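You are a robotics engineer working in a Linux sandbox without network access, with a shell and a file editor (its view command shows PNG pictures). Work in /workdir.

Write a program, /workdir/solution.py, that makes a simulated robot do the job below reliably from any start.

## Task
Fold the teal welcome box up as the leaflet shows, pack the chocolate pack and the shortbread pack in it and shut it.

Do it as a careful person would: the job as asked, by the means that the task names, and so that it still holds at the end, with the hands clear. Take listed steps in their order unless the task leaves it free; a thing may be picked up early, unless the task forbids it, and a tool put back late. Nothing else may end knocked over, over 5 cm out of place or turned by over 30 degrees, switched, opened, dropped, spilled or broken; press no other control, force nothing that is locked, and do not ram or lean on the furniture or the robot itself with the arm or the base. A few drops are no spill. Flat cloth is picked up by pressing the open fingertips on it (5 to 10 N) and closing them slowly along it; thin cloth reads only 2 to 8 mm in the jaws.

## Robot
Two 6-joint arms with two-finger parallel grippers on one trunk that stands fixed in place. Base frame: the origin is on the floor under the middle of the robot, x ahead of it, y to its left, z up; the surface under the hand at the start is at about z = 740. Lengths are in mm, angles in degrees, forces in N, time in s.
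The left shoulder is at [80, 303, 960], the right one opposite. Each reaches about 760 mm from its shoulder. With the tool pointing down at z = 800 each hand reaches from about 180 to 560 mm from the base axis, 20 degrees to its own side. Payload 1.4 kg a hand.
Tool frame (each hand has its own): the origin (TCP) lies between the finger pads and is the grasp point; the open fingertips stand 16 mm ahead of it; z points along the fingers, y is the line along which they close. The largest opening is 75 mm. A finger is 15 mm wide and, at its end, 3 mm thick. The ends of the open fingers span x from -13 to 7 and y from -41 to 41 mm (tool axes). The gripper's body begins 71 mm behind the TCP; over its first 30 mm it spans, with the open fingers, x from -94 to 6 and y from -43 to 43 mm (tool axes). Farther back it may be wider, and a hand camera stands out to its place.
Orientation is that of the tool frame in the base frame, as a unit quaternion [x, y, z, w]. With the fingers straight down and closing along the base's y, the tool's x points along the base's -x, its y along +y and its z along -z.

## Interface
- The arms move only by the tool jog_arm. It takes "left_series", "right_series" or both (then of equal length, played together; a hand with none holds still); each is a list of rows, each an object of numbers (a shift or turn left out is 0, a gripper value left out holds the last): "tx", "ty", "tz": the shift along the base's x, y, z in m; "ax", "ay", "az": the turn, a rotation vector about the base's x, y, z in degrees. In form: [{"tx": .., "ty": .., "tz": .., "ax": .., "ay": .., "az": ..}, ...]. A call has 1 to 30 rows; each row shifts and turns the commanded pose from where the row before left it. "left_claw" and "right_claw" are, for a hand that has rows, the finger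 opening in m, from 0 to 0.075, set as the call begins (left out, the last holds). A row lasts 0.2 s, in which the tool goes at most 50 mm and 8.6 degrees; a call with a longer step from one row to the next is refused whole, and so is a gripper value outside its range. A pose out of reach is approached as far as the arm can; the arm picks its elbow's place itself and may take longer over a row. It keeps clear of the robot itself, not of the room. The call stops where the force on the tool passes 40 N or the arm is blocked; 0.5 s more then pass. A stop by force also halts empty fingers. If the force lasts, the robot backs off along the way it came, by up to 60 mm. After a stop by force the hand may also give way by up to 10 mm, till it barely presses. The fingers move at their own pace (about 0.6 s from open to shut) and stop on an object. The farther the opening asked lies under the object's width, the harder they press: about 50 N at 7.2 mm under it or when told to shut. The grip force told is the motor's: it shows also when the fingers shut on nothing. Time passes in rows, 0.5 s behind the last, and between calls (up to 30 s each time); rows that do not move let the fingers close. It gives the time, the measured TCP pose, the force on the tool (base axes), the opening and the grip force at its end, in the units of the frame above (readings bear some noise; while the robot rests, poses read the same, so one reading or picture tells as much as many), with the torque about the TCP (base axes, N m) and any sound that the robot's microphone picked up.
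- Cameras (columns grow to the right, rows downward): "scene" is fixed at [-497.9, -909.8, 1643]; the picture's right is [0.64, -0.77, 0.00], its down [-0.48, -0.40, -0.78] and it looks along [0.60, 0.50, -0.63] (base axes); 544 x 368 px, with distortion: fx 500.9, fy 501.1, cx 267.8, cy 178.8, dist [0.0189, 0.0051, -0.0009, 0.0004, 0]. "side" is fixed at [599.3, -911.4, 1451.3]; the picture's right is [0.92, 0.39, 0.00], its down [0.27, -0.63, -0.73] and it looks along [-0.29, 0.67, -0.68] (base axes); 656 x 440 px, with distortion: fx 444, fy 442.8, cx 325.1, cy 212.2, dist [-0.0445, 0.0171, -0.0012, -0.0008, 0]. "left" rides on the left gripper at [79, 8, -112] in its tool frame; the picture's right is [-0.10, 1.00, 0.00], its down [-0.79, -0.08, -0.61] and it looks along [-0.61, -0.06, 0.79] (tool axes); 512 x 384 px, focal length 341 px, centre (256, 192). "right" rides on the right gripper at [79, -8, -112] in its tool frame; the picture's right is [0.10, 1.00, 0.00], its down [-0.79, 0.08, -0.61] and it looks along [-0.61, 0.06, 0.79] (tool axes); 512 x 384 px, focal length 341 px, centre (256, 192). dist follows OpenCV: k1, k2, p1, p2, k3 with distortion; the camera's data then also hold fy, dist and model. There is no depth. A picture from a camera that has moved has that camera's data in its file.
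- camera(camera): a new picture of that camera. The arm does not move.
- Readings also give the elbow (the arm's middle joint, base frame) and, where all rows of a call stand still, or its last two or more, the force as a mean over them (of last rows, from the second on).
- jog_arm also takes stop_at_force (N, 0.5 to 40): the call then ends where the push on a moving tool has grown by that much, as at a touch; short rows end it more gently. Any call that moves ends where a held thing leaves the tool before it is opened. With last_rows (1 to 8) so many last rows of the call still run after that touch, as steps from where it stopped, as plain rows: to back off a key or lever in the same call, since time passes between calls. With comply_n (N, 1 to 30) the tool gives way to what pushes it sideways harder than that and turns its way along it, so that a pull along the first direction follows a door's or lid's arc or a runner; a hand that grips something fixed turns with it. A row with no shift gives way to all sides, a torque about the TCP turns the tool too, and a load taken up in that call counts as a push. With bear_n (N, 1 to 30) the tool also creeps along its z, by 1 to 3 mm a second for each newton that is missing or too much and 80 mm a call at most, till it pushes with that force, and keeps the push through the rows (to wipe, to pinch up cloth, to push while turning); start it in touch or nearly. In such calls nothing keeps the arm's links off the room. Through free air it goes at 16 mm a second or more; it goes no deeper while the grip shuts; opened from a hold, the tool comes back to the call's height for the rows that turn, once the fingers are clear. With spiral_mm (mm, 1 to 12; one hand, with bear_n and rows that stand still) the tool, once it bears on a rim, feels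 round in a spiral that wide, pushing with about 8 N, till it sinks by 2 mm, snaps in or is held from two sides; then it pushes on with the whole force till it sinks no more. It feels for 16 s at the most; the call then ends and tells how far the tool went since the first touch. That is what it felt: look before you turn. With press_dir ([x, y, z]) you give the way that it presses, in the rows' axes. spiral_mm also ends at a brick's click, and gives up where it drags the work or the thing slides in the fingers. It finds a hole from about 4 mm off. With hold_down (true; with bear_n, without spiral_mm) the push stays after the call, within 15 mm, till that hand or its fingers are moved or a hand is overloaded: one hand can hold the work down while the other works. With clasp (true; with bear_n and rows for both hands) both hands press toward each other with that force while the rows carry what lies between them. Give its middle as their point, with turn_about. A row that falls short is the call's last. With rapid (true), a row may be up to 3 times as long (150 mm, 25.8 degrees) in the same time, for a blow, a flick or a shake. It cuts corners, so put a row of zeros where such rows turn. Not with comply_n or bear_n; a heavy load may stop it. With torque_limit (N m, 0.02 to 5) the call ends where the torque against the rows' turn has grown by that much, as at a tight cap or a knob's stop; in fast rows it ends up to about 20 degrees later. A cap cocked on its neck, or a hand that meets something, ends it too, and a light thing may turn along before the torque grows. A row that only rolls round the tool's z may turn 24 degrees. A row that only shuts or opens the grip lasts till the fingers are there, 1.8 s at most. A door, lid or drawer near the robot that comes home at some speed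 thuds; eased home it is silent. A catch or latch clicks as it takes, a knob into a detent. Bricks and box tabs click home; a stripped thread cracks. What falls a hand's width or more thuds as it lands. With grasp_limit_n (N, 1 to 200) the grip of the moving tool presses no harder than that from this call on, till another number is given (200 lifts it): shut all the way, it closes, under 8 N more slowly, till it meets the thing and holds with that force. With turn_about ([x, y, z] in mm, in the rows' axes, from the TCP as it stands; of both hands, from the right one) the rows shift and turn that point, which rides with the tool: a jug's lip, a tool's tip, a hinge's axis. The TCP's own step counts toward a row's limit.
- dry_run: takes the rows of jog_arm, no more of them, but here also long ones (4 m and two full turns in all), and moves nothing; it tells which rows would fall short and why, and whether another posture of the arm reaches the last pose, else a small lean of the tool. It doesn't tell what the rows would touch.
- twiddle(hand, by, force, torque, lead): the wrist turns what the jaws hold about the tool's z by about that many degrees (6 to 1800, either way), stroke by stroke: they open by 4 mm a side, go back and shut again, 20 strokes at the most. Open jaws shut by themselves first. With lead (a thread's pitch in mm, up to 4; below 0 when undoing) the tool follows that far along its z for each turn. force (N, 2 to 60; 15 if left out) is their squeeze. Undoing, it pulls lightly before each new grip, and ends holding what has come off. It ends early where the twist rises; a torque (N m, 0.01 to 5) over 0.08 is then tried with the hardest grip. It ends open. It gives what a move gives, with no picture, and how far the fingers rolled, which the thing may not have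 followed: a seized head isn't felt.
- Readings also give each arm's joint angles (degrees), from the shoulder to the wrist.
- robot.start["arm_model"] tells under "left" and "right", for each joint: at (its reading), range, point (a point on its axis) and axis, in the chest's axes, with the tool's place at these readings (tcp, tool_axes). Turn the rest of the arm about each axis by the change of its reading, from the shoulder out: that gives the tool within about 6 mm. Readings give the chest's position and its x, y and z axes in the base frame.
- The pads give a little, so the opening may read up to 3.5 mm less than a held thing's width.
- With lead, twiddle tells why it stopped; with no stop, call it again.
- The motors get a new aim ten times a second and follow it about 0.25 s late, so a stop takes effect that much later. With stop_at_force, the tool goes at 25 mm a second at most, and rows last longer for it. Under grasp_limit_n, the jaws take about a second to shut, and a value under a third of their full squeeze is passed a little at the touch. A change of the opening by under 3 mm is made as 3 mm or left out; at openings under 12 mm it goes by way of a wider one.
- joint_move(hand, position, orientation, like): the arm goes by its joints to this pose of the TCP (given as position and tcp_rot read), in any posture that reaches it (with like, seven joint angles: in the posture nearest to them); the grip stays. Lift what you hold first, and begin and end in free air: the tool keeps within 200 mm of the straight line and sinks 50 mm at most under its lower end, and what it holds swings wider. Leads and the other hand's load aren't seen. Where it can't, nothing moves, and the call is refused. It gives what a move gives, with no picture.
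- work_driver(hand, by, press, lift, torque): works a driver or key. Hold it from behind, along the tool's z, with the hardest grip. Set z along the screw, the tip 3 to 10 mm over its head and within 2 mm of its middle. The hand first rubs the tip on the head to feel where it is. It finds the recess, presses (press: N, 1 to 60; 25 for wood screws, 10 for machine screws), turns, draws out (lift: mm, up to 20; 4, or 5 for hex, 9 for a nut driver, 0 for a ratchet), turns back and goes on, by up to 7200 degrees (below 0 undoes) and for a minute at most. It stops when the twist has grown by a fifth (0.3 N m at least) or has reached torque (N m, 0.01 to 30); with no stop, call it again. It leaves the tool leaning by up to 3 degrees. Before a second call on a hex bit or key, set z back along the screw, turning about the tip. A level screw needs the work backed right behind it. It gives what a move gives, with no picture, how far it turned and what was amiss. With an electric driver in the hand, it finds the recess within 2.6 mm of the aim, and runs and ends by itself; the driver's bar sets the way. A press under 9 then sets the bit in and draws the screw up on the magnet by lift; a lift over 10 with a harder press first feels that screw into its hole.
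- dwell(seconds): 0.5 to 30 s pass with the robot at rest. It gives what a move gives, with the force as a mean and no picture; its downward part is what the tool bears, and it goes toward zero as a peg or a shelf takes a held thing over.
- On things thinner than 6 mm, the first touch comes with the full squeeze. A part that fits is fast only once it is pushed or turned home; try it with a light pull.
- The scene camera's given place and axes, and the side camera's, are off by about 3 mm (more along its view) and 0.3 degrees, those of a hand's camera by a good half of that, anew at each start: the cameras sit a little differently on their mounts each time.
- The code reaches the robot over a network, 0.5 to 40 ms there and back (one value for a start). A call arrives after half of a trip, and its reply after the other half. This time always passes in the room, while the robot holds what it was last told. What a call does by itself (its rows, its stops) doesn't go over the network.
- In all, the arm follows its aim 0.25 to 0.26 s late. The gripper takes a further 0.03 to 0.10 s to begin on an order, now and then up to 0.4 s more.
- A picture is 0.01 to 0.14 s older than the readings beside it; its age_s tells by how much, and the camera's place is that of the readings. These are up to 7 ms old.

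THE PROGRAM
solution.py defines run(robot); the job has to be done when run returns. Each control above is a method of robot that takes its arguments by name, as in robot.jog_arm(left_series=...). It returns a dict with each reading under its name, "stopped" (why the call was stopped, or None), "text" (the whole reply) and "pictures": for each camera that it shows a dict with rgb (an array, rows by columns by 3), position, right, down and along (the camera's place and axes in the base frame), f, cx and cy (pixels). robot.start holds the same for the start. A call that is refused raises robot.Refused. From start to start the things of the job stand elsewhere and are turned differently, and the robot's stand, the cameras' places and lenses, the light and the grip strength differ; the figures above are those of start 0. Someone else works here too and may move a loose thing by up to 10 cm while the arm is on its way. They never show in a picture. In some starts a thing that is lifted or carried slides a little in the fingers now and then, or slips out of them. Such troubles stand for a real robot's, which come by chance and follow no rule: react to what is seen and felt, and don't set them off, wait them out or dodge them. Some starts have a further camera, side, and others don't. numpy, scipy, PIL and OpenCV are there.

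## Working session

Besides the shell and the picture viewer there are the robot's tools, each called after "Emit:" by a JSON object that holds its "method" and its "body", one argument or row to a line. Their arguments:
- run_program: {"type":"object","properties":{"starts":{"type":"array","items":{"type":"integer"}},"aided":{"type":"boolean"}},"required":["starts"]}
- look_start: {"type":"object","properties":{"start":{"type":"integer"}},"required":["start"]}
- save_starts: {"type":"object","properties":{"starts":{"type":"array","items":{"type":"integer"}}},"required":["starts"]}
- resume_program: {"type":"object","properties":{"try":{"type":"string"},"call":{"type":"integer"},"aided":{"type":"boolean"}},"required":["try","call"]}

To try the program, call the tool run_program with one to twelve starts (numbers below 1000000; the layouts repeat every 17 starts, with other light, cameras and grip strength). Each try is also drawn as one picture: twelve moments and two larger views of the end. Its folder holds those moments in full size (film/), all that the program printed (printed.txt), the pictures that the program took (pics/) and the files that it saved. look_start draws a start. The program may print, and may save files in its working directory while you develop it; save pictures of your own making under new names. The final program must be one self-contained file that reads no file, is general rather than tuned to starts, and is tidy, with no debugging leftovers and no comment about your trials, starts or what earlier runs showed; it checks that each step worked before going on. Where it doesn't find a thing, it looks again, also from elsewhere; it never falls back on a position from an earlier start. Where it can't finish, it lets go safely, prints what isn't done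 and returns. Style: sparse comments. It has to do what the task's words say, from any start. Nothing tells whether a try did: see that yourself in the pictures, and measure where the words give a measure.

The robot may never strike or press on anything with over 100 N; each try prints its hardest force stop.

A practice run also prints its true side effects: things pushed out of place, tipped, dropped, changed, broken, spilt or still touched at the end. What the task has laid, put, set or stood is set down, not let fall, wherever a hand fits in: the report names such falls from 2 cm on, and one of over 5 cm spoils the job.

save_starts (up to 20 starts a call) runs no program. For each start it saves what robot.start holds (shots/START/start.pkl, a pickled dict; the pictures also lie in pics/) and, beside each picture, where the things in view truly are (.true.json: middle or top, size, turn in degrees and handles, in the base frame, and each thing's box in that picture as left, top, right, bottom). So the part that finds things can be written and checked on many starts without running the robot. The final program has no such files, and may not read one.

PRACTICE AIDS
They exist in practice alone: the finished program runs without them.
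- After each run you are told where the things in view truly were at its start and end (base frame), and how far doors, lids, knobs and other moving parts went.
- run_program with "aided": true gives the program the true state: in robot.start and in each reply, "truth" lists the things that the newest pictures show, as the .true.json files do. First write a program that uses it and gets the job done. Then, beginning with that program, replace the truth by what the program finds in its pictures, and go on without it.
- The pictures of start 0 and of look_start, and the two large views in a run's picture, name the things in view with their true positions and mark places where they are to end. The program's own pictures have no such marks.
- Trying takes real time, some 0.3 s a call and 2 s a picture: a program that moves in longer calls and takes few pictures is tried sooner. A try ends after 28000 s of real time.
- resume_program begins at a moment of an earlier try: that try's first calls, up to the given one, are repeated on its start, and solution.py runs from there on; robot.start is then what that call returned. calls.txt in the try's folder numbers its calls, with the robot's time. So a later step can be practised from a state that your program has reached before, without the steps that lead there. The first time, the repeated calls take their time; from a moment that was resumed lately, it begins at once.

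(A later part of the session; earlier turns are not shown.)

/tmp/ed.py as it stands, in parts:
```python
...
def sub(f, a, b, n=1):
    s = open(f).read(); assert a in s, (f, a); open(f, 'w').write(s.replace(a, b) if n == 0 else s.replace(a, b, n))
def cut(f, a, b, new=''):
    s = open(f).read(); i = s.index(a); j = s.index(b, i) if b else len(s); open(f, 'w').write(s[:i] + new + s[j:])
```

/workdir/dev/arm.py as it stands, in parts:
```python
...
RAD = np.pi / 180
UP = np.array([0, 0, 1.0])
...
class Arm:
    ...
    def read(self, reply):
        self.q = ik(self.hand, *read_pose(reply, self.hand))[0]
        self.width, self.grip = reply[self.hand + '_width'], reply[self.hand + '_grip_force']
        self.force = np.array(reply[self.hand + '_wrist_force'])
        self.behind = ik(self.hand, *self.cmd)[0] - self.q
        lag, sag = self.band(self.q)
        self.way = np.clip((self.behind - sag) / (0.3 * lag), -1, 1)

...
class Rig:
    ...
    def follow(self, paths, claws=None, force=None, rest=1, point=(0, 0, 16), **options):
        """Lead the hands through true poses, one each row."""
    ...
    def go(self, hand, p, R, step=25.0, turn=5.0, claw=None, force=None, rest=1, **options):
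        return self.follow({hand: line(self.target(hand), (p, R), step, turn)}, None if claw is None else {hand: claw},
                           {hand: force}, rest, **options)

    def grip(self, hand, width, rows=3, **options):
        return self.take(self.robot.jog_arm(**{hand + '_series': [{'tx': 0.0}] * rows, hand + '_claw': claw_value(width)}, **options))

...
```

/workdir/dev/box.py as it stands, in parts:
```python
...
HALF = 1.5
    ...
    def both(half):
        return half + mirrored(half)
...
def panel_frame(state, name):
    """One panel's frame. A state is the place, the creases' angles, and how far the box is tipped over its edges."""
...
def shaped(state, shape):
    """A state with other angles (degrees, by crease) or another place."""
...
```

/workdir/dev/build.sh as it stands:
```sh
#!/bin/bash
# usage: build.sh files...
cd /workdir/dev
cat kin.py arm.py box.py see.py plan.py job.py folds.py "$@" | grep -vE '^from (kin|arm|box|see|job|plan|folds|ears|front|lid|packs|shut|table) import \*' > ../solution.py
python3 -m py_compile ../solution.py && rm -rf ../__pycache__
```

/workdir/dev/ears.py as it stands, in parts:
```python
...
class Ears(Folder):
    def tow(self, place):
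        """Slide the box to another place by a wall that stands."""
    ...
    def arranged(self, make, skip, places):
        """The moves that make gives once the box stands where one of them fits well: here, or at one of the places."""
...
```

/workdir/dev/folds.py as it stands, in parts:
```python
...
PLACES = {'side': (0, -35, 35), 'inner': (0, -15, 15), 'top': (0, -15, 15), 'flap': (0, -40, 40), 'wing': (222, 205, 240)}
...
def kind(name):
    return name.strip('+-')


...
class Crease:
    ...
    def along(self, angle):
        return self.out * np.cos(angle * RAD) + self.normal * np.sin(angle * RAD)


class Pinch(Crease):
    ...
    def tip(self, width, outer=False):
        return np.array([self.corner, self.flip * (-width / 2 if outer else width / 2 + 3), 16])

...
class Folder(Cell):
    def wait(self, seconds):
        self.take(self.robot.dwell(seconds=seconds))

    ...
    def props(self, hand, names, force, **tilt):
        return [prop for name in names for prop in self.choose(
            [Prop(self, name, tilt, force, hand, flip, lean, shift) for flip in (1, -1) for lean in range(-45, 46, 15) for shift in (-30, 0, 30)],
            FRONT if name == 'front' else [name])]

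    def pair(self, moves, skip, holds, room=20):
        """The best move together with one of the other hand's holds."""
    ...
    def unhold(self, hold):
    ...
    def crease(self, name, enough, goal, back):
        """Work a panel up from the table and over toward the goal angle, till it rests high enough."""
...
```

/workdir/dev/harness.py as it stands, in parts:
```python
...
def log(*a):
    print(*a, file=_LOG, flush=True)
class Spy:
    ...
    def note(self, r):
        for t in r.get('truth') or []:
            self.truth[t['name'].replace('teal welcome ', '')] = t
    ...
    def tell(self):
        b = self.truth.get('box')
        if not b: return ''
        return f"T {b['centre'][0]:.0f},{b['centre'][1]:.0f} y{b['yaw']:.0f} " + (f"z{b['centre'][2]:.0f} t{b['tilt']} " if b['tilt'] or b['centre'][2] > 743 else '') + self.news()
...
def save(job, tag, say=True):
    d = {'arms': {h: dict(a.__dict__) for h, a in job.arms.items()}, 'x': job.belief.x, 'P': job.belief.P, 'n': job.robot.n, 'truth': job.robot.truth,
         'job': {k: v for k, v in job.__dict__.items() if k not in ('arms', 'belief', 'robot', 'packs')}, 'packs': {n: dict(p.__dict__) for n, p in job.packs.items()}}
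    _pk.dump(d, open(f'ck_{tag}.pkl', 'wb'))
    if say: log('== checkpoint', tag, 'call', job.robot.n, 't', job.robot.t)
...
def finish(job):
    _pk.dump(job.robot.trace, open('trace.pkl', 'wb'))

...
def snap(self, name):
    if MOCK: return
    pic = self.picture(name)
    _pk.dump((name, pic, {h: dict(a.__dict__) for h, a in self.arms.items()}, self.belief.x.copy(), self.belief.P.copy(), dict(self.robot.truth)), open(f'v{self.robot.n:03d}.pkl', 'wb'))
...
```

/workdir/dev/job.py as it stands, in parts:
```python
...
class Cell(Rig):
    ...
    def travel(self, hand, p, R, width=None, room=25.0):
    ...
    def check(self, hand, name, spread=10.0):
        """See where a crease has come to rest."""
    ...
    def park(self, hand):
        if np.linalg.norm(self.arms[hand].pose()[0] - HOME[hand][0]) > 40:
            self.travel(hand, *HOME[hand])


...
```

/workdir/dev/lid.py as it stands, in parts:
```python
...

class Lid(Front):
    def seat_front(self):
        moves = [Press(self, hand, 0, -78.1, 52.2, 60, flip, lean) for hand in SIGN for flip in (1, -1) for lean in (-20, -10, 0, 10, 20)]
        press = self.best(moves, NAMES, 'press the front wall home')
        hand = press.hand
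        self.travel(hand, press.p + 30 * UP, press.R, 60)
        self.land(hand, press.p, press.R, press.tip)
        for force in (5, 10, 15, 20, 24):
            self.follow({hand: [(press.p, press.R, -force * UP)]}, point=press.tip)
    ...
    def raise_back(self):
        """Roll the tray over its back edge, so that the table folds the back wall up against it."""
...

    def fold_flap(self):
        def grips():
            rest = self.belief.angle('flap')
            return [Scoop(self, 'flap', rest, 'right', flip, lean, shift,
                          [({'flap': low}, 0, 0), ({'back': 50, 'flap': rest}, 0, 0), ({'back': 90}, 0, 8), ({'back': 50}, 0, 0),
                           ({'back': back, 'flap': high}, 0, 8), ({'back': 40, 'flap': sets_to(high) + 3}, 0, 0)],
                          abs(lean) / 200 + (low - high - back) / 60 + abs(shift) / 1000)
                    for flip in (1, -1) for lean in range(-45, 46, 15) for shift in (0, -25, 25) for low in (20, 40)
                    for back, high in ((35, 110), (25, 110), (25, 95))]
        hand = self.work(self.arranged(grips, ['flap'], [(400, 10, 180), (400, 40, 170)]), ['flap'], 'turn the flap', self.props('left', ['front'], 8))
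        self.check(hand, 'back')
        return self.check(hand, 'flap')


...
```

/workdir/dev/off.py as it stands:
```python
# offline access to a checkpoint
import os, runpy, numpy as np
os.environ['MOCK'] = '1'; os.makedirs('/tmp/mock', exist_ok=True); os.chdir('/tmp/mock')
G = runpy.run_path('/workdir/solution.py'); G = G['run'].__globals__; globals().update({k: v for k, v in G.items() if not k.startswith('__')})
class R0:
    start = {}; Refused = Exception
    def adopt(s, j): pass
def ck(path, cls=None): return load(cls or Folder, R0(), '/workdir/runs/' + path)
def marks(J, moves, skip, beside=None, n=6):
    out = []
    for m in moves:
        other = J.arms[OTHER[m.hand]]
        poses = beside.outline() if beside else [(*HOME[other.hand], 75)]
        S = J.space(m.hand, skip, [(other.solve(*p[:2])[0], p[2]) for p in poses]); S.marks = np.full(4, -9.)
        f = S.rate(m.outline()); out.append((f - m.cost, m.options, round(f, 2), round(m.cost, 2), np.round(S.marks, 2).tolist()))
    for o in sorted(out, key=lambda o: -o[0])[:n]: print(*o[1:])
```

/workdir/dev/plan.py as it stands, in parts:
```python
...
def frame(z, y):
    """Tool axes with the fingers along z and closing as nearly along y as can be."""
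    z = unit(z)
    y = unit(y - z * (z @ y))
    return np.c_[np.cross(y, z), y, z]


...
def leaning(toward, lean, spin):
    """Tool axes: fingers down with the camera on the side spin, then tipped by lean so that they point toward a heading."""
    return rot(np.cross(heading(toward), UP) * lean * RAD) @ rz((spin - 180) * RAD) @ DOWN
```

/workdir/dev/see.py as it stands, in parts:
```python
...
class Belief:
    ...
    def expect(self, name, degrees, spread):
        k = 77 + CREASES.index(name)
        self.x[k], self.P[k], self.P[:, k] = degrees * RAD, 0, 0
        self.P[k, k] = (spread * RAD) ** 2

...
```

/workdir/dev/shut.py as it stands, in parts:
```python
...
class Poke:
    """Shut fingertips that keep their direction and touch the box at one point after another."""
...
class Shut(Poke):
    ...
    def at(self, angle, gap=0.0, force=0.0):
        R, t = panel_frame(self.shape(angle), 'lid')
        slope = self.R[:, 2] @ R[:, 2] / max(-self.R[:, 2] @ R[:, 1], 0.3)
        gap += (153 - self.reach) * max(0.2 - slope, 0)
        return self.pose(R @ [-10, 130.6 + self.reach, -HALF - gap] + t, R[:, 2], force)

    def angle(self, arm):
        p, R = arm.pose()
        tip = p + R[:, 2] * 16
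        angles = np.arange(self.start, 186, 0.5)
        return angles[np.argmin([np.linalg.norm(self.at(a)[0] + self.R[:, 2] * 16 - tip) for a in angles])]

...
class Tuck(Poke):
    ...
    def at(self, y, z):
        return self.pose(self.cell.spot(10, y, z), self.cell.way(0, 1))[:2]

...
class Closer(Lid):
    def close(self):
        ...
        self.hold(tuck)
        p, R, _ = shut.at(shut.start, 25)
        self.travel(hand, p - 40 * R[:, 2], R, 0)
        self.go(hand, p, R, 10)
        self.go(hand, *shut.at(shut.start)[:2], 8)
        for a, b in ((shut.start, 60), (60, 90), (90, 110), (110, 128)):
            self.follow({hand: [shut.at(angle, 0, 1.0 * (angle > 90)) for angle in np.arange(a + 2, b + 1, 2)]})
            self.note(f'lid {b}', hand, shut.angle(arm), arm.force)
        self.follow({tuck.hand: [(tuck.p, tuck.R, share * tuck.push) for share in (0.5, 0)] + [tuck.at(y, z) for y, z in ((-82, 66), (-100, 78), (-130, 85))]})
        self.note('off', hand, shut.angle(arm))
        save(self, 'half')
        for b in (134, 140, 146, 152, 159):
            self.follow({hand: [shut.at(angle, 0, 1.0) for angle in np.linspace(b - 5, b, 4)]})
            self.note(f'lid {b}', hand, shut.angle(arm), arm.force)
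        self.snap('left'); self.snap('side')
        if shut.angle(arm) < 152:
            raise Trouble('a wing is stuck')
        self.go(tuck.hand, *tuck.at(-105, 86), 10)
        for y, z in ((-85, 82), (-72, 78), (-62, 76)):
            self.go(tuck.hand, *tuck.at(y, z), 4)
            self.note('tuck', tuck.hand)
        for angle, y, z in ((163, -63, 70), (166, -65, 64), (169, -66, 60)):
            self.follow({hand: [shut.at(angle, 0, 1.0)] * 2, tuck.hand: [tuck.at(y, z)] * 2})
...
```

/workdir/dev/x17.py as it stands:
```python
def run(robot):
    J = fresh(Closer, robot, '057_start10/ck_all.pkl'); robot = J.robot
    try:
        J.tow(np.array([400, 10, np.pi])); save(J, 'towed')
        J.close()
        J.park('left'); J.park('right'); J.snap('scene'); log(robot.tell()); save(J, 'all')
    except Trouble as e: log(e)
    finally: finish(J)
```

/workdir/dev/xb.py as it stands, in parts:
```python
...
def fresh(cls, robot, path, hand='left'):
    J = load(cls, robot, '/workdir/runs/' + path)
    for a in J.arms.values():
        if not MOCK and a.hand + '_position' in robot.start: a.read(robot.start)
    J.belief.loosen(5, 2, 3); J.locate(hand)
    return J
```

View /workdir/runs/058_start10/film.png

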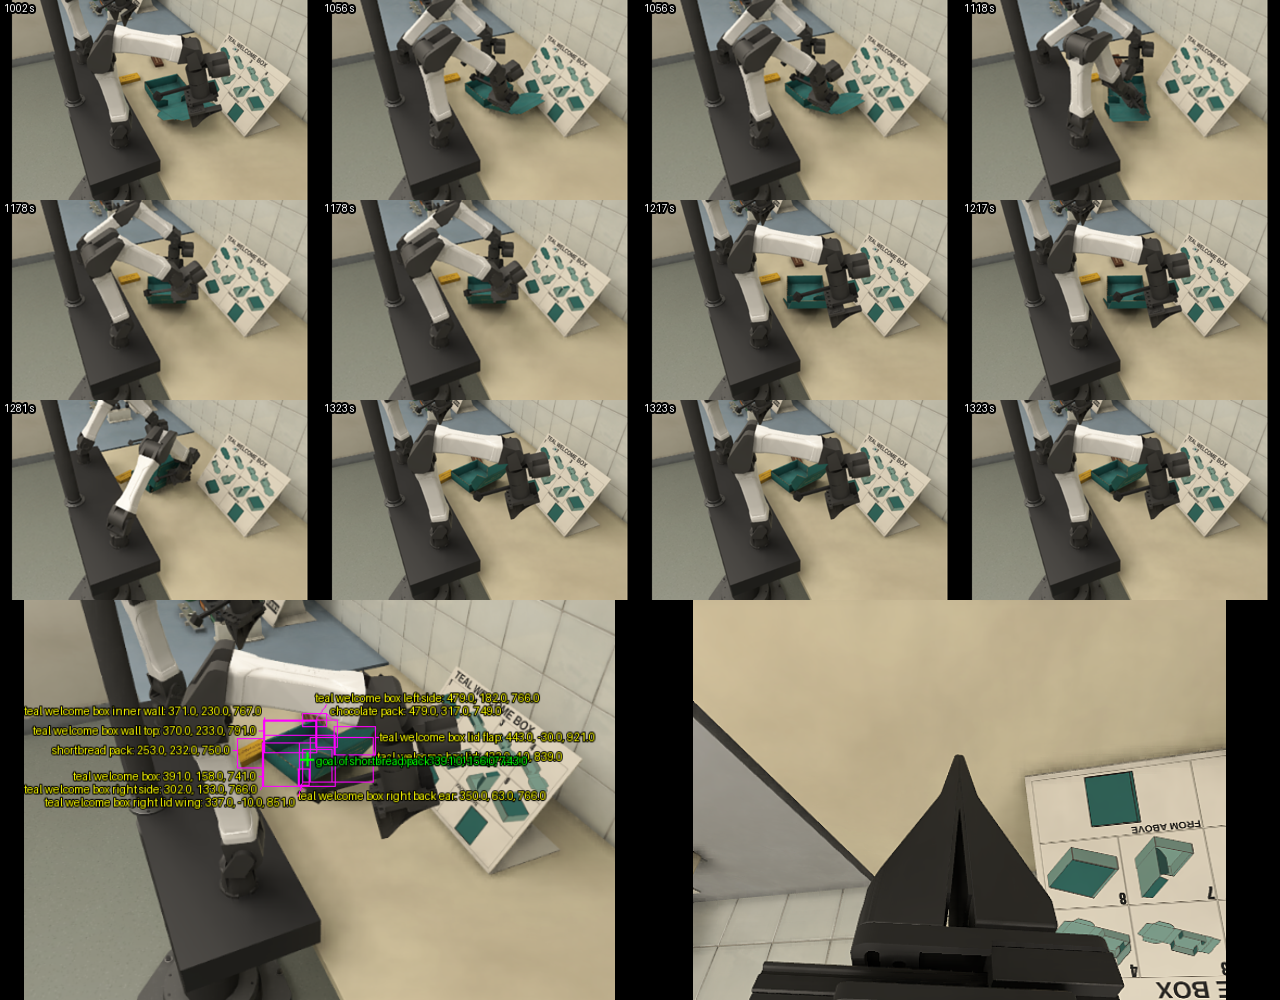

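```bash
cd /workdir/dev && cat > /tmp/e.py <<'E'
exec(open('/tmp/ed.py').read())
cut('shut.py', "        self.follow({tuck.hand: [(tuck.p, tuck.R, share", "        self.snap('left')", '''        for b in (134, 140, 146, 152, 157):
            self.follow({hand: [shut.at(angle, 0, 1.0) for angle in np.linspace(b - 5, b, 4)]})
            self.note(f'lid {b}', hand, shut.angle(arm), arm.force)
        self.snap('side')
        save(self, 'half')
        self.follow({tuck.hand: [(tuck.p, tuck.R, share * tuck.push) for share in (0.5, 0)] + [tuck.at(y, z) for y, z in ((-84, 58), (-100, 62), (-115, 70), (-125, 90))]})
        self.note('off', hand, shut.angle(arm))
''')
sub('x17.py', "'057_start10/ck_all.pkl'", "'058_start10/ck_towed.pkl'")
sub('x17.py', "        J.tow(np.array([400, 10, np.pi])); save(J, 'towed')\n", "")
E
cat /tmp/ed.py; python3 /tmp/e.py && ./build.sh ears.py front.py lid.py shut.py harness.py xb.py x17.py && time python3 mock.py; sed -n 68,90p shut.py
```

```text
import os
os.chdir('/workdir/dev')
def sub(f, a, b, n=1):
    s = open(f).read(); assert a in s, (f, a); open(f, 'w').write(s.replace(a, b) if n == 0 else s.replace(a, b, n))
def cut(f, a, b, new=''):
    s = open(f).read(); i = s.index(a); j = s.index(b, i) if b else len(s); open(f, 'w').write(s[:i] + new + s[j:])
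mock calls 34 sim 74 real 2

class Closer(Lid):
    def close(self):
        shut, tuck = self.pair([Shut(self, 'right', turn, lean, spin) for turn in range(-45, 46, 15) for lean in (25, 35, 45) for spin in (0, 90, 270)],
                               LID, self.choose([Tuck(self, 'left', turn, lean, spin) for turn in range(-45, 46, 15) for lean in (45, 55)
                                                 for spin in (0, 90, 270)], NAMES), 8)
        hand, arm = shut.hand, self.arms[shut.hand]
        self.park(hand)
        self.hold(tuck)
        p, R, _ = shut.at(shut.start, 25)
        self.travel(hand, p - 40 * R[:, 2], R, 0)
        self.go(hand, p, R, 10)
        self.go(hand, *shut.at(shut.start)[:2], 8)
        for a, b in ((shut.start, 60), (60, 90), (90, 110), (110, 128)):
            self.follow({hand: [shut.at(angle, 0, 1.0 * (angle > 90)) for angle in np.arange(a + 2, b + 1, 2)]})
            self.note(f'lid {b}', hand, shut.angle(arm), arm.force)
        for b in (134, 140, 146, 152, 157):
            self.follow({hand: [shut.at(angle, 0, 1.0) for angle in np.linspace(b - 5, b, 4)]})
            self.note(f'lid {b}', hand, shut.angle(arm), arm.force)
        self.snap('side')
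        save(self, 'half')
        self.follow({tuck.hand: [(tuck.p, tuck.R, share * tuck.push) for share in (0.5, 0)] + [tuck.at(y, z) for y, z in ((-84, 58), (-100, 62), (-115, 70), (-125, 90))]})
        self.note('off', hand, shut.angle(arm))
real	0m2.395s
user	0m2.441s
sys	0m0.109s
```

Emit:
{"method": "resume_program", "body": {
  "try": "058_start10",
  "call": 620,
  "aided": true
}}

```text
start 10: the program ran to its end; ended at 1270 s after 21 calls; force stops 0; side effects: gift lid is still touched; picture: runs/059_start10/film.png
truly, at the start (base frame, mm): teal welcome box middle [354.0, -43.0, 741.0], turned 177.0 degrees; chocolate pack middle [479.0, 314.0, 749.0], turned 81.0 degrees; teal welcome box inside top [354.0, -45.0, 743.0], turned 177.0 degrees; shortbread pack middle [265.0, 203.0, 750.0], turned 0.0 degrees; teal welcome box right side middle [238.0, -37.0, 741.0], turned to 0.0 degrees (shut 90.0, open 0.0); teal welcome box inner wall middle [363.0, 118.0, 741.0], turned to 0.0 degrees (shut 90.0, open 0.0); teal welcome box right front ear middle [244.0, 70.0, 741.0], turned to -0.0 degrees (shut 90.0, open 0.0); teal welcome box wall top middle [362.0, 91.0, 741.0], turned to -0.0 degrees (shut 90.0, open 0.0); teal welcome box right back ear middle [232.0, -142.0, 741.0], turned to 0.0 degrees (shut 90.0, open 0.0); teal welcome box front wall middle [360.0, 63.0, 741.0], turned to -0.0 degrees (shut 90.0, open 0.0); teal welcome box back wall middle [348.0, -150.0, 741.0], turned to -0.0 degrees (shut 90.0, open 0.0); teal welcome box left side middle [470.0, -50.0, 741.0], turned to 0.0 degrees (shut 90.0, open 0.0); teal welcome box right lid wing middle [237.0, -248.0, 741.0], turned to 0.0 degrees (shut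 90.0, open 0.0); teal welcome box left front ear middle [476.0, 57.0, 741.0], turned to -0.0 degrees (shut 90.0, open 0.0); teal welcome box left back ear middle [464.0, -155.0, 741.0], turned to 0.0 degrees (shut 90.0, open 0.0); teal welcome box lid middle [342.0, -250.0, 741.0], turned to 0.0 degrees (shut 90.0, open 0.0)
truly, at the end (base frame, mm): teal welcome box middle [406.0, 14.0, 770.0], turned 180.0 degrees; chocolate pack middle [479.0, 314.0, 749.0], turned 81.0 degrees; teal welcome box inside top [406.0, 13.0, 772.0], turned 180.0 degrees; shortbread pack middle [265.0, 203.0, 750.0], turned 0.0 degrees; teal welcome box lid middle [406.0, 24.0, 879.0], turned to 41.7 degrees (shut 90.0, open 0.0); teal welcome box wall top middle [406.0, 105.0, 789.0], turned to 84.5 degrees (shut 90.0, open 0.0); teal welcome box lid flap middle [406.0, 110.0, 905.0], turned to 54.1 degrees (shut 90.0, open 0.0); teal welcome box front wall middle [406.0, 99.0, 764.0], turned to 89.4 degrees (shut 90.0, open 0.0); teal welcome box inner wall middle [406.0, 93.0, 768.0], turned to 94.6 degrees (shut 90.0, open 0.0); teal welcome box left lid wing middle [498.0, 35.0, 864.0], turned to 76.1 degrees (shut 90.0, open 0.0); teal welcome box right lid wing middle [310.0, 34.0, 866.0], turned to 60.6 degrees (shut 90.0, open 0.0); teal welcome box back wall middle [406.0, -53.0, 822.0], turned to 90.7 degrees (shut 90.0, open 0.0); teal welcome box left back ear middle [471.0, -49.0, 821.0], turned to 92.7 degrees (shut 90.0, open 0.0); teal welcome box left side middle [498.0, 23.0, 793.0], turned to 88.6 degrees (shut 90.0, open 0.0); teal welcome box right back ear middle [342.0, -49.0, 821.0], turned to 92.4 degrees (shut 90.0, open 0.0); teal welcome box right side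 middle [314.0, 23.0, 793.0], turned to 89.2 degrees (shut 90.0, open 0.0)
truly, parts that move: teal welcome box right side turns from 90 (shut) to 0 (open) degrees: 0 at the start, 0 to 89.3 on the way, 89.2 at the end; teal welcome box inner wall turns from 90 (shut) to 0 (open) degrees: 0 at the start, 0 to 95.5 on the way, 94.6 at the end; teal welcome box right front ear turns from 90 (shut) to 0 (open) degrees: -0 at the start, -0 to -0 on the way, -0 at the end; teal welcome box wall top turns from 90 (shut) to 0 (open) degrees: -0 at the start, -0 to 85 on the way, 84.5 at the end; teal welcome box right back ear turns from 90 (shut) to 0 (open) degrees: 0 at the start, 0 to 92.4 on the way, 92.4 at the end; teal welcome box front wall turns from 90 (shut) to 0 (open) degrees: -0 at the start, -0 to 90.6 on the way, 89.4 at the end; teal welcome box back wall turns from 90 (shut) to 0 (open) degrees: -0 at the start, -0 to 90.7 on the way, 90.7 at the end; teal welcome box left side turns from 90 (shut) to 0 (open) degrees: 0 at the start, 0 to 89.1 on the way, 88.6 at the end
```

```bash
cd /workdir && dev/M 220 60; ls runs/059_start10/pics
```

```text
059_start10
622 pair ('right', 0, 35, 90) 1 ('left', 0, 55, 270) 0.7 403,7 y179 
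629 lid 60 tip [-11.6 172.5 146. ] w 0.0 60.1 [-0.1 -1.3 -5.5] 403,7 y179 bear+=87 bear-=87 back=58 lid=3
630 lid 90 tip [-11.4 89.4 170.4] w 0.0 88.1 [-9.5 -3.8 0.5] 403,7 y179 z742 t1 bear+=89 bear-=89 back=83 lid=6
631 lid 110 tip [-10.7 47.2 164.6] w 0.0 108.1 [-10.8 -5.7 -0.5] 403,7 y179 z744 t2 back=90 lid=16
632 lid 128 tip [-11.6 12.9 145.6] w 0.0 126.6 [-10. -6.2 -0.1] 403,8 y179 z743 t1 lid=35
633 lid 134 tip [-11.4 3.7 137.9] w 0.0 132.6 [-9.7 -6.4 0.6] 403,8 y179 z743 t1 lid=41
634 lid 140 tip [-11.9 -5.6 141.1] w 0.0 134.6 [-11.8 -10.1 5.4] 404,8 y179 z748 t5 
635 lid 146 tip [-12.7 -10.8 142.2] w 0.0 136.1 [ -9.5 -10.5 8.9] 404,9 y179 z750 t6 
636 lid 152 tip [-13.3 -21.4 145.3] w 0.0 138.6 [ -8.9 -12.6 12.9] 405,10 y180 z756 t10 bear+=91
637 lid 157 tip [-14. -33.5 149.3] w 0.0 140.6 [-6.2 -9.9 15.9] 405,11 y180 z762 t15 bear-=91
== checkpoint half call 638 t 1267.8
639 off tip [-14.3 -47.9 153.2] w 0.0 143.1 406,14 y180 z770 t21 bear+=92 bear-=93 wing-=76
a wing is stuck
689_left.json
689_left.png
691_left.json
691_left.png
707_side.json
707_side.png
709_left.json
709_left.png
710_side.json
710_side.png
```

View /workdir/runs/059_start10/film.png

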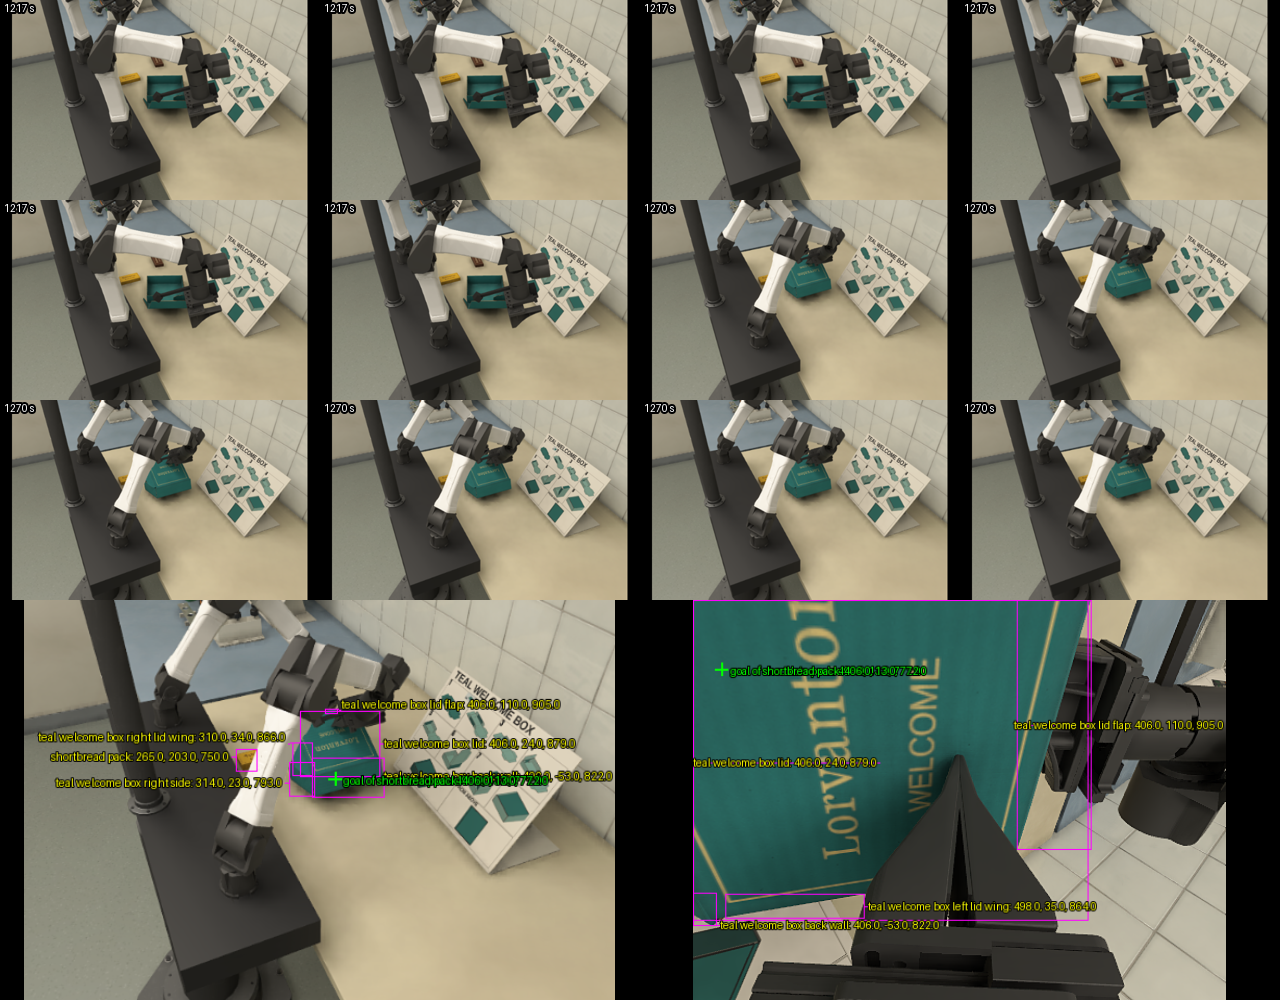

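```bash
cd /workdir/dev && cat > /tmp/e.py <<'E'
exec(open('/tmp/ed.py').read())
sub('lid.py', "class Lid(Front):", '''class Hem(Crease):
    """The open jaws slide over a crease, which lays its bent panel over toward the lid, and then close on both."""
    wide, depth = 36.0, 26.0

    def __init__(self, cell, name, flip, lean, shift, tilt):
        super().__init__(cell.belief.state, name, shift)
        self.hand, self.options, self.way = 'right', (flip, lean, shift, tilt), self.along(180 - tilt)
        self.R = frame(self.way * np.cos(lean * RAD) + self.axis * np.sin(lean * RAD), flip * self.along(90 - tilt))
        self.tip = np.array([6.0 if self.R[:, 0] @ self.way > 0 else -5.0, 0, 16])
        self.cost = abs(lean) / 300 + abs(tilt - 15) / 100 + 2 * (self.tip[0] < 0 and abs(lean) > 46)

    def pose(self, depth):
        return self.origin + depth * self.way - self.R @ self.tip, self.R

    def outline(self, shared=False):
        return [(*self.pose(depth), width, 0 * UP) for depth, width in ((-45, self.wide), (self.depth, self.wide), (self.depth, 16))]


class Lid(Front):''')
sub('lid.py', "    def fold_flap(self):", '''    def hem(self, name, places):
        def hems():
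            return [Hem(self, name, flip, lean, shift, tilt) for flip in (1, -1) for lean in range(-60, 61, 15)
                    for shift in PLACES[kind(name)] for tilt in (15, 30)]
        hem, hold = self.pair(self.arranged(hems, ['lid', name], places), ['lid', name], self.props('left', ['front'], 8))
        hand, arm = hem.hand, self.arms[hem.hand]
        self.park(hand)
        self.hold(hold)
        self.travel(hand, *hem.pose(-45), hem.wide)
        for depth in (-12, 0, 13, hem.depth):
            self.go(hand, *hem.pose(depth), 7)
            self.note(f'hem {depth}', hand)
        for width in np.arange(29, 9, -3.2):
            self.grip(hand, width, 1)
            self.note(f'hem w {width:.0f}', hand, arm.grip)
            if arm.grip > 9:
                break
        self.wait(9)
        self.note('held', hand, arm.grip)
        self.grip(hand, 50, 2)
        self.go(hand, *hem.pose(-45), 10)
        self.unhold(hold)
        self.belief.expect(name, 88, 6)
        self.check(hand, 'back')
        return self.check(hand, name)

    def fold_flap(self):''')
E
python3 /tmp/e.py && ./build.sh ears.py front.py lid.py shut.py harness.py xb.py x17.py && cat > /tmp/o4.py <<'E'
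exec(open('/workdir/dev/off.py').read())
J = ck('057_start10/ck_wings.pkl', Closer)
print(J.belief.place, np.degrees(J.belief.angles).round())
for name in ('wing-', 'wing+', 'flap'):
  for place in [(400,30,158), (400,20,170), (400,0,180), (420,20,180), (415,20,193)]:
    J.belief.place[:] = place[0], place[1], place[2]*RAD
    print('==', name, place)
    marks(J, [Hem(J, name, flip, lean, shift, tilt) for flip in (1, -1) for lean in range(-60, 61, 15) for shift in PLACES[kind(name)] for tilt in (15, 30)], ['lid', name], n=2)
E
python3 /tmp/o4.py
```

```text
[398.3  27.8   2.8] [89. 91. 91. 26. -1. -0. 89. 86. 85. 60. 89. 85. 84. 78.]
== wing- (400, 30, 158)
(1, 0, 222, 15) -1.0 0.0 [-9.0, -9.0, -9.0, -9.0]
(1, 0, 205, 15) -1.0 0.0 [-9.0, -9.0, -9.0, -9.0]
== wing- (400, 20, 170)
(1, 0, 222, 15) -1.0 0.0 [-9.0, -9.0, -9.0, -9.0]
(1, 0, 205, 15) -1.0 0.0 [-9.0, -9.0, -9.0, -9.0]
== wing- (400, 0, 180)
(1, 0, 222, 15) -1.0 0.0 [-9.0, -9.0, -9.0, -9.0]
(1, 0, 205, 15) -1.0 0.0 [-9.0, -9.0, -9.0, -9.0]
== wing- (420, 20, 180)
(1, 0, 222, 15) -1.0 0.0 [-9.0, -9.0, -9.0, -9.0]
(1, 0, 205, 15) -1.0 0.0 [-9.0, -9.0, -9.0, -9.0]
== wing- (415, 20, 193)
(1, 0, 222, 15) -1.0 0.0 [-9.0, -9.0, -9.0, -9.0]
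(1, 0, 205, 15) -1.0 0.0 [-9.0, -9.0, -9.0, -9.0]
== wing+ (400, 30, 158)
(1, 0, 222, 15) -1.0 0.0 [-9.0, -9.0, -9.0, -9.0]
(1, 0, 205, 15) -1.0 0.0 [-9.0, -9.0, -9.0, -9.0]
== wing+ (400, 20, 170)
(1, 0, 222, 15) -1.0 0.0 [-9.0, -9.0, -9.0, -9.0]
(1, 0, 205, 15) -1.0 0.0 [-9.0, -9.0, -9.0, -9.0]
== wing+ (400, 0, 180)
(1, 0, 222, 15) -1.0 0.0 [-9.0, -9.0, -9.0, -9.0]
(1, 0, 205, 15) -1.0 0.0 [-9.0, -9.0, -9.0, -9.0]
== wing+ (420, 20, 180)
(1, 0, 222, 15) -1.0 0.0 [-9.0, -9.0, -9.0, -9.0]
(1, 0, 205, 15) -1.0 0.0 [-9.0, -9.0, -9.0, -9.0]
== wing+ (415, 20, 193)
(1, 0, 222, 15) -1.0 0.0 [-9.0, -9.0, -9.0, -9.0]
(1, 0, 205, 15) -1.0 0.0 [-9.0, -9.0, -9.0, -9.0]
== flap (400, 30, 158)
(1, 15, 0, 15) -0.56 0.05 [0.09, 3.1, 0.07, -0.56]
(1, 0, 0, 15) -1.0 0.0 [-9.0, -9.0, -9.0, -9.0]
== flap (400, 20, 170)
(1, 0, 0, 15) -1.0 0.0 [-9.0, -9.0, -9.0, -9.0]
(1, 0, -40, 15) -1.0 0.0 [-9.0, -9.0, -9.0, -9.0]
== flap (400, 0, 180)
(1, 0, 0, 15) -1.0 0.0 [-9.0, -9.0, -9.0, -9.0]
(1, 0, -40, 15) -1.0 0.0 [-9.0, -9.0, -9.0, -9.0]
== flap (420, 20, 180)
(1, 0, 0, 15) -1.0 0.0 [-9.0, -9.0, -9.0, -9.0]
(1, 0, -40, 15) -1.0 0.0 [-9.0, -9.0, -9.0, -9.0]
== flap (415, 20, 193)
(1, -45, -40, 15) 0.14 0.15 [0.14, 1.1, 0.85, 8.42]
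(1, 0, 0, 15) -1.0 0.0 [-9.0, -9.0, -9.0, -9.0]
```

```bash
cd /workdir/dev && cat > /tmp/o4.py <<'E'
exec(open('/workdir/dev/off.py').read())
J = ck('057_start10/ck_wings.pkl', Closer)
for back, pitch in ((27, 20), (27, 35), (42, 20), (42, 35)):
  J.belief.expect('back', back, 2); J.belief.tilt = np.array([pitch * RAD, 0])
  for name in ('wing-', 'wing+', 'flap'):
   for place in [(400,30,158), (400,20,170), (400,0,180), (415,20,193)]:
    J.belief.place[:] = place[0], place[1], place[2]*RAD
    print('==', back, pitch, name, place, end=' ')
    marks(J, [Hem(J, name, flip, lean, shift, tilt) for flip in (1, -1) for lean in (-75,-60,-45,-30,-15,0,15,30,45,60,75) for shift in PLACES[kind(name)][::2] for tilt in (15, 30)], ['lid', name], n=1)
E
time python3 /tmp/o4.py
```

```text
== 27 20 wing- (400, 30, 158) (1, -75, 240, 15) 0.06 0.25 [1.28, 0.06, 2.4, 8.23]
== 27 20 wing- (400, 20, 170) (1, -75, 222, 30) -0.0 0.4 [0.06, -0.0, 0.86, 11.06]
== 27 20 wing- (400, 0, 180) (1, 0, 222, 15) -1.0 0.0 [-9.0, -9.0, -9.0, -9.0]
== 27 20 wing- (415, 20, 193) (1, 0, 222, 15) -1.0 0.0 [-9.0, -9.0, -9.0, -9.0]
== 27 20 wing+ (400, 30, 158) (1, 0, 222, 15) -1.0 0.0 [-9.0, -9.0, -9.0, -9.0]
== 27 20 wing+ (400, 20, 170) (1, 0, 222, 15) -1.0 0.0 [-9.0, -9.0, -9.0, -9.0]
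== 27 20 wing+ (400, 0, 180) (1, 0, 222, 15) -1.0 0.0 [-9.0, -9.0, -9.0, -9.0]
== 27 20 wing+ (415, 20, 193) (1, 45, 240, 15) -0.3 0.15 [0.8, -0.12, 0.28, -0.3]
== 27 20 flap (400, 30, 158) (1, 0, 0, 15) 1 0.0 [1.23, 12.68, 2.4, 3.22]
== 27 20 flap (400, 20, 170) (1, -15, 0, 15) 1 0.05 [1.2, 12.71, 2.4, 3.84]
== 27 20 flap (400, 0, 180) (1, -15, 0, 15) 1 0.05 [1.15, 12.71, 2.4, 5.89]
== 27 20 flap (415, 20, 193) (1, -30, 0, 15) 1.0 0.1 [1.0, 12.54, 2.4, 7.98]
== 27 35 wing- (400, 30, 158) (1, -75, 240, 15) 0.06 0.25 [0.16, 0.06, 2.4, 11.77]
== 27 35 wing- (400, 20, 170) (1, 0, 222, 15) -1.0 0.0 [-9.0, -9.0, -9.0, -9.0]
== 27 35 wing- (400, 0, 180) (1, 0, 222, 15) -1.0 0.0 [-9.0, -9.0, -9.0, -9.0]
== 27 35 wing- (415, 20, 193) (1, 0, 222, 15) -1.0 0.0 [-9.0, -9.0, -9.0, -9.0]
== 27 35 wing+ (400, 30, 158) (-1, 75, 240, 15) 0.0 0.25 [0.0, 0.06, 0.73, 1.24]
== 27 35 wing+ (400, 20, 170) (1, 45, 240, 15) -0.12 0.15 [1.11, -0.12, 0.82, 0.72]
== 27 35 wing+ (400, 0, 180) (1, 45, 240, 15) -0.12 0.15 [0.96, -0.12, 0.82, 0.63]
== 27 35 wing+ (415, 20, 193) (1, 30, 240, 15) 0.03 0.1 [0.44, 0.12, 0.51, 0.03]
== 27 35 flap (400, 30, 158) (1, 0, 0, 15) 1 0.0 [1.64, 18.22, 2.4, 7.87]
== 27 35 flap (400, 20, 170) (1, -15, 0, 15) 1 0.05 [1.99, 18.33, 2.4, 7.4]
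== 27 35 flap (400, 0, 180) (1, -15, 0, 15) 1 0.05 [1.16, 18.33, 2.4, 8.47]
== 27 35 flap (415, 20, 193) (1, -30, 0, 15) 1 0.1 [2.03, 18.09, 2.4, 9.29]
== 42 20 wing- (400, 30, 158) (1, -75, 240, 15) 0.06 0.25 [0.64, 0.06, 2.4, 10.67]
== 42 20 wing- (400, 20, 170) (1, 0, 222, 15) -1.0 0.0 [-9.0, -9.0, -9.0, -9.0]
== 42 20 wing- (400, 0, 180) (1, 0, 222, 15) -1.0 0.0 [-9.0, -9.0, -9.0, -9.0]
== 42 20 wing- (415, 20, 193) (1, 0, 222, 15) -1.0 0.0 [-9.0, -9.0, -9.0, -9.0]
== 42 20 wing+ (400, 30, 158) (1, 0, 222, 15) -1.0 0.0 [-9.0, -9.0, -9.0, -9.0]
== 42 20 wing+ (400, 20, 170) (1, 0, 222, 15) -1.0 0.0 [-9.0, -9.0, -9.0, -9.0]
== 42 20 wing+ (400, 0, 180) (1, 0, 222, 15) -1.0 0.0 [-9.0, -9.0, -9.0, -9.0]
== 42 20 wing+ (415, 20, 193) (1, 45, 240, 15) -0.12 0.15 [1.04, -0.12, 1.03, 0.64]
== 42 20 flap (400, 30, 158) (1, 0, 0, 15) 1 0.0 [1.97, 15.51, 2.4, 5.79]
== 42 20 flap (400, 20, 170) (1, 0, 0, 15) 1 0.0 [1.01, 15.51, 2.4, 7.38]
== 42 20 flap (400, 0, 180) (1, -15, 0, 15) 1 0.05 [1.47, 15.63, 2.4, 7.23]
== 42 20 flap (415, 20, 193) (1, -30, 0, 15) 1 0.1 [2.06, 15.39, 2.4, 8.48]
== 42 35 wing- (400, 30, 158) (1, 0, 222, 15) -1.0 0.0 [-9.0, -9.0, -9.0, -9.0]
== 42 35 wing- (400, 20, 170) (1, 0, 222, 15) -1.0 0.0 [-9.0, -9.0, -9.0, -9.0]
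== 42 35 wing- (400, 0, 180) (1, 0, 222, 15) -1.0 0.0 [-9.0, -9.0, -9.0, -9.0]
== 42 35 wing- (415, 20, 193) (1, 0, 222, 15) -1.0 0.0 [-9.0, -9.0, -9.0, -9.0]
== 42 35 wing+ (400, 30, 158) (-1, 75, 240, 15) 0.06 0.25 [0.08, 0.06, 1.18, 2.99]
== 42 35 wing+ (400, 20, 170) (1, 30, 240, 15) 0.12 0.1 [1.85, 0.12, 0.23, 0.2]
== 42 35 wing+ (400, 0, 180) (1, 30, 240, 15) 0.12 0.1 [1.15, 0.12, 0.56, 0.24]
== 42 35 wing+ (415, 20, 193) (1, 30, 222, 15) 0.15 0.1 [0.88, 0.15, 0.74, 0.38]
== 42 35 flap (400, 30, 158) (1, -15, 0, 15) 1 0.05 [1.42, 20.45, 2.4, 8.6]
== 42 35 flap (400, 20, 170) (1, -15, 0, 15) 1 0.05 [1.16, 20.45, 2.4, 9.1]
== 42 35 flap (400, 0, 180) (1, -30, 0, 15) 1 0.1 [1.98, 20.15, 2.4, 8.0]
== 42 35 flap (415, 20, 193) (1, -30, 0, 15) 1 0.1 [1.59, 20.15, 2.4, 9.68]
real	0m25.685s
user	0m25.554s
sys	0m0.057s
```

```bash
cd /workdir/dev && cat > x18.py <<'E'
def flatten(J):
    P = Poke(J, 'right', 90, 0, 10, 180); P.R = leaning(0, 10, 180); st = J.belief.state
    def at(a, gap=0, f=0):
        R, t = panel_frame(shaped(st, {'back': a}), 'lid')
        return P.pose(R @ [0, 215, HALF + gap] + t, -R[:, 2], f)
    a0 = J.belief.angle('back')
    J.park('left'); J.travel('right', *at(a0, 35)[:2], 0)
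    J.follow({'right': [at(a0, 10)] + [at(a) for a in np.linspace(a0, 0, 12)] + [at(0, 0, 4)]})
    J.wait(10); J.follow({'right': [at(0, g) for g in (0, 10, 30, 60, 80)]})
    J.belief.expect('back', 0, 3); J.check('right', 'back')
def run(robot):
    J = fresh(Closer, robot, '058_start10/ck_towed.pkl'); robot = J.robot
    try:
        flatten(J)
        for name in ('wing+', 'wing-'):
            J.crease(name, 84, 150, 34)
        save(J, 'pressed')
        J.raise_back(); save(J, 'back')
        J.close()
        J.park('left'); J.park('right'); J.snap('scene'); log(robot.tell()); save(J, 'all')
    except Trouble as e: log(e)
    finally: finish(J)
E
./build.sh ears.py front.py lid.py shut.py harness.py xb.py x18.py && time python3 mock.py; cut -c1-150 /tmp/mock/log.txt | head -30
```

```text
mock calls 106 sim 183 real 10
627 bend the wing+  ('right', -1, 12, 222, 30, 34) 1 T 403,7 y179 side+=89 side-=89 fear+=90 fear-=90 bear+=84 bear-=84 front=89 top=84 inner=95 back=
653 bend the wing-  ('right', 1, 12, 222, 36, 34) 0.42 T 403,7 y179 
== checkpoint pressed call 679 t 74.20000000000006
679 roll the tray over  ('right', -1, 15, 0, {'pitch': -80}) 0.71 T 403,7 y179 
682 shut tip [ -5.  -78.7  25.6] w 9 9 T 403,7 y179 
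683 roll tip [ -5.2 -65.2  71.2] w 9 [ 0.6 80.3  0.8] [16.9 -0.1 -0. ] T 403,7 y179 
684 roll tip [ -5.4 -39.  110.6] w 9 [ 0.4 79.9  1.1] [33.7 -0.2 -0. ] T 403,7 y179 
685 roll tip [ -5.6  -5.8 138.8] w 9 [-0.7 79.6  1.6] [49.2 -0.4  0.3] T 403,7 y179 
686 roll tip [ -5.5  33.6 157.1] w 9 [-0.2 79.4  2.1] [64.6 -0.4  0.2] T 403,7 y179 
687 roll tip [ -5.5  76.6 164.2] w 9 [ 0.2 79.5  2.6] [80.1 -0.4  0.1] T 403,7 y179 
== checkpoint back call 692 t 106.60000000000007
692 pair  ('right', 0, 35, 90) 1 ('left', 0, 55, 270) 0.7 T 403,7 y179 
700 lid 60 tip [-10.8 174.6 144.8] w 2 59.200577702534744 [0 0 0] T 403,7 y179 
701 lid 90 tip [-10.6  86.2 171.3] w 2 89.70057770253474 [0 0 0] T 403,7 y179 
702 lid 110 tip [-10.6  44.3 164.5] w 2 109.70057770253474 [0 0 0] T 403,7 y179 
703 lid 128 tip [-10.7  10.1 146.9] w 2 127.70057770253474 [0 0 0] T 403,7 y179 
704 lid 134 tip [-10.8  -0.1 138.9] w 2 133.70057770253476 [0 0 0] T 403,7 y179 
705 lid 140 tip [-10.8  -9.5 130.2] w 2 139.70057770253476 [0 0 0] T 403,7 y179 
706 lid 146 tip [-10.8 -18.1 120.6] w 2 145.70057770253476 [0 0 0] T 403,7 y179 
707 lid 152 tip [-10.8 -25.6 110.2] w 2 151.70057770253476 [0 0 0] T 403,7 y179 
708 lid 157 tip [-10.9 -30.8 101. ] w 2 156.70057770253476 [0 0 0] T 403,7 y179 
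== checkpoint half call 708 t 132.60000000000008
709 off tip [-10.9 -30.8 101. ] w 2 156.70057770253476 T 403,7 y179 
711 tuck tip [  8.6 -87.2  81.2] w 2 T 403,7 y179 
712 tuck tip [  8.6 -74.2  77.2] w 2 T 403,7 y179 
713 tuck tip [  8.6 -64.2  75.2] w 2 T 403,7 y179 
714 both 163 tip [ 10.  -63.2  69.3] w 2 162.70057770253476 T 403,7 y179 
715 both 166 tip [  9.5 -65.8  62.3] w 2 165.70057770253476 T 403,7 y179 
716 both 169 tip [  9.5 -66.8  58.3] w 2 168.70057770253476 T 403,7 y179 
717 away tip [-11.2 -39.4  77.5] w 2 168.70057770253476 T 403,7 y179 
real	0m10.803s
user	0m10.525s
sys	0m0.242s
```

Emit:
{"method": "resume_program", "body": {
  "try": "058_start10",
  "call": 620,
  "aided": true
}}

```text
start 10: the program ran to its end; ended at 1274 s after 17 calls; force stops 0; side effects: none; picture: runs/060_start10/film.png
truly, at the start (base frame, mm): teal welcome box middle [354.0, -43.0, 741.0], turned 177.0 degrees; chocolate pack middle [479.0, 314.0, 749.0], turned 81.0 degrees; teal welcome box inside top [354.0, -45.0, 743.0], turned 177.0 degrees; shortbread pack middle [265.0, 203.0, 750.0], turned 0.0 degrees; teal welcome box right side middle [238.0, -37.0, 741.0], turned to 0.0 degrees (shut 90.0, open 0.0); teal welcome box inner wall middle [363.0, 118.0, 741.0], turned to 0.0 degrees (shut 90.0, open 0.0); teal welcome box right front ear middle [244.0, 70.0, 741.0], turned to -0.0 degrees (shut 90.0, open 0.0); teal welcome box wall top middle [362.0, 91.0, 741.0], turned to -0.0 degrees (shut 90.0, open 0.0); teal welcome box right back ear middle [232.0, -142.0, 741.0], turned to 0.0 degrees (shut 90.0, open 0.0); teal welcome box front wall middle [360.0, 63.0, 741.0], turned to -0.0 degrees (shut 90.0, open 0.0);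 teal welcome box back wall middle [348.0, -150.0, 741.0], turned to -0.0 degrees (shut 90.0, open 0.0); teal welcome box left side middle [470.0, -50.0, 741.0], turned to 0.0 degrees (shut 90.0, open 0.0); teal welcome box right lid wing middle [237.0, -248.0, 741.0], turned to 0.0 degrees (shut 90.0, open 0.0); teal welcome box left front ear middle [476.0, 57.0, 741.0], turned to -0.0 degrees (shut 90.0, open 0.0); teal welcome box left back ear middle [464.0, -155.0, 741.0], turned to 0.0 degrees (shut 90.0, open 0.0); teal welcome box lid middle [342.0, -250.0, 741.0], turned to 0.0 degrees (shut 90.0, open 0.0)
truly, at the end (base frame, mm): teal welcome box middle [403.0, -5.0, 783.0], turned 179.0 degrees; chocolate pack middle [479.0, 314.0, 749.0], turned 81.0 degrees; teal welcome box inside top [403.0, -7.0, 784.0], turned 179.0 degrees; shortbread pack middle [265.0, 203.0, 750.0], turned 0.0 degrees; teal welcome box right lid wing middle [304.0, -202.0, 758.0], turned to 60.6 degrees (shut 90.0, open 0.0); teal welcome box right back ear middle [337.0, -86.0, 763.0], turned to 83.8 degrees (shut 90.0, open 0.0); teal welcome box right side middle [311.0, -16.0, 804.0], turned to 89.2 degrees (shut 90.0, open 0.0); teal welcome box lid middle [400.0, -201.0, 742.0], turned to -0.2 degrees (shut 90.0, open 0.0); teal welcome box back wall middle [402.0, -100.0, 742.0], turned to 31.0 degrees (shut 90.0, open 0.0); teal welcome box lid flap middle [399.0, -289.0, 758.0], turned to 54.1 degrees (shut 90.0, open 0.0); teal welcome box wall top middle [404.0, 37.0, 866.0], turned to 84.5 degrees (shut 90.0, open 0.0); teal welcome box left back ear middle [466.0, -89.0, 763.0], turned to 83.4 degrees (shut 90.0, open 0.0); teal welcome box inner wall middle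 [404.0, 46.0, 844.0], turned to 94.7 degrees (shut 90.0, open 0.0); teal welcome box front wall middle [404.0, 53.0, 846.0], turned to 89.4 degrees (shut 90.0, open 0.0); teal welcome box left lid wing middle [491.0, -205.0, 760.0], turned to 78.5 degrees (shut 90.0, open 0.0); teal welcome box left side middle [495.0, -19.0, 804.0], turned to 89.0 degrees (shut 90.0, open 0.0)
truly, parts that move: teal welcome box right side turns from 90 (shut) to 0 (open) degrees: 0 at the start, 0 to 89.3 on the way, 89.2 at the end; teal welcome box inner wall turns from 90 (shut) to 0 (open) degrees: 0 at the start, 0 to 94.7 on the way, 94.7 at the end; teal welcome box right front ear turns from 90 (shut) to 0 (open) degrees: -0 at the start, -0 to 89.6 on the way, 89.6 at the end; teal welcome box wall top turns from 90 (shut) to 0 (open) degrees: -0 at the start, -0 to 84.5 on the way, 84.5 at the end; teal welcome box right back ear turns from 90 (shut) to 0 (open) degrees: 0 at the start, 0 to 84.5 on the way, 83.8 at the end; teal welcome box front wall turns from 90 (shut) to 0 (open) degrees: -0 at the start, -0 to 89.4 on the way, 89.4 at the end; teal welcome box back wall turns from 90 (shut) to 0 (open) degrees: -0 at the start, -0 to 34.7 on the way, 31 at the end; teal welcome box left side turns from 90 (shut) to 0 (open) degrees: 0 at the start, 0 to 89 on the way, 89 at the end
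```

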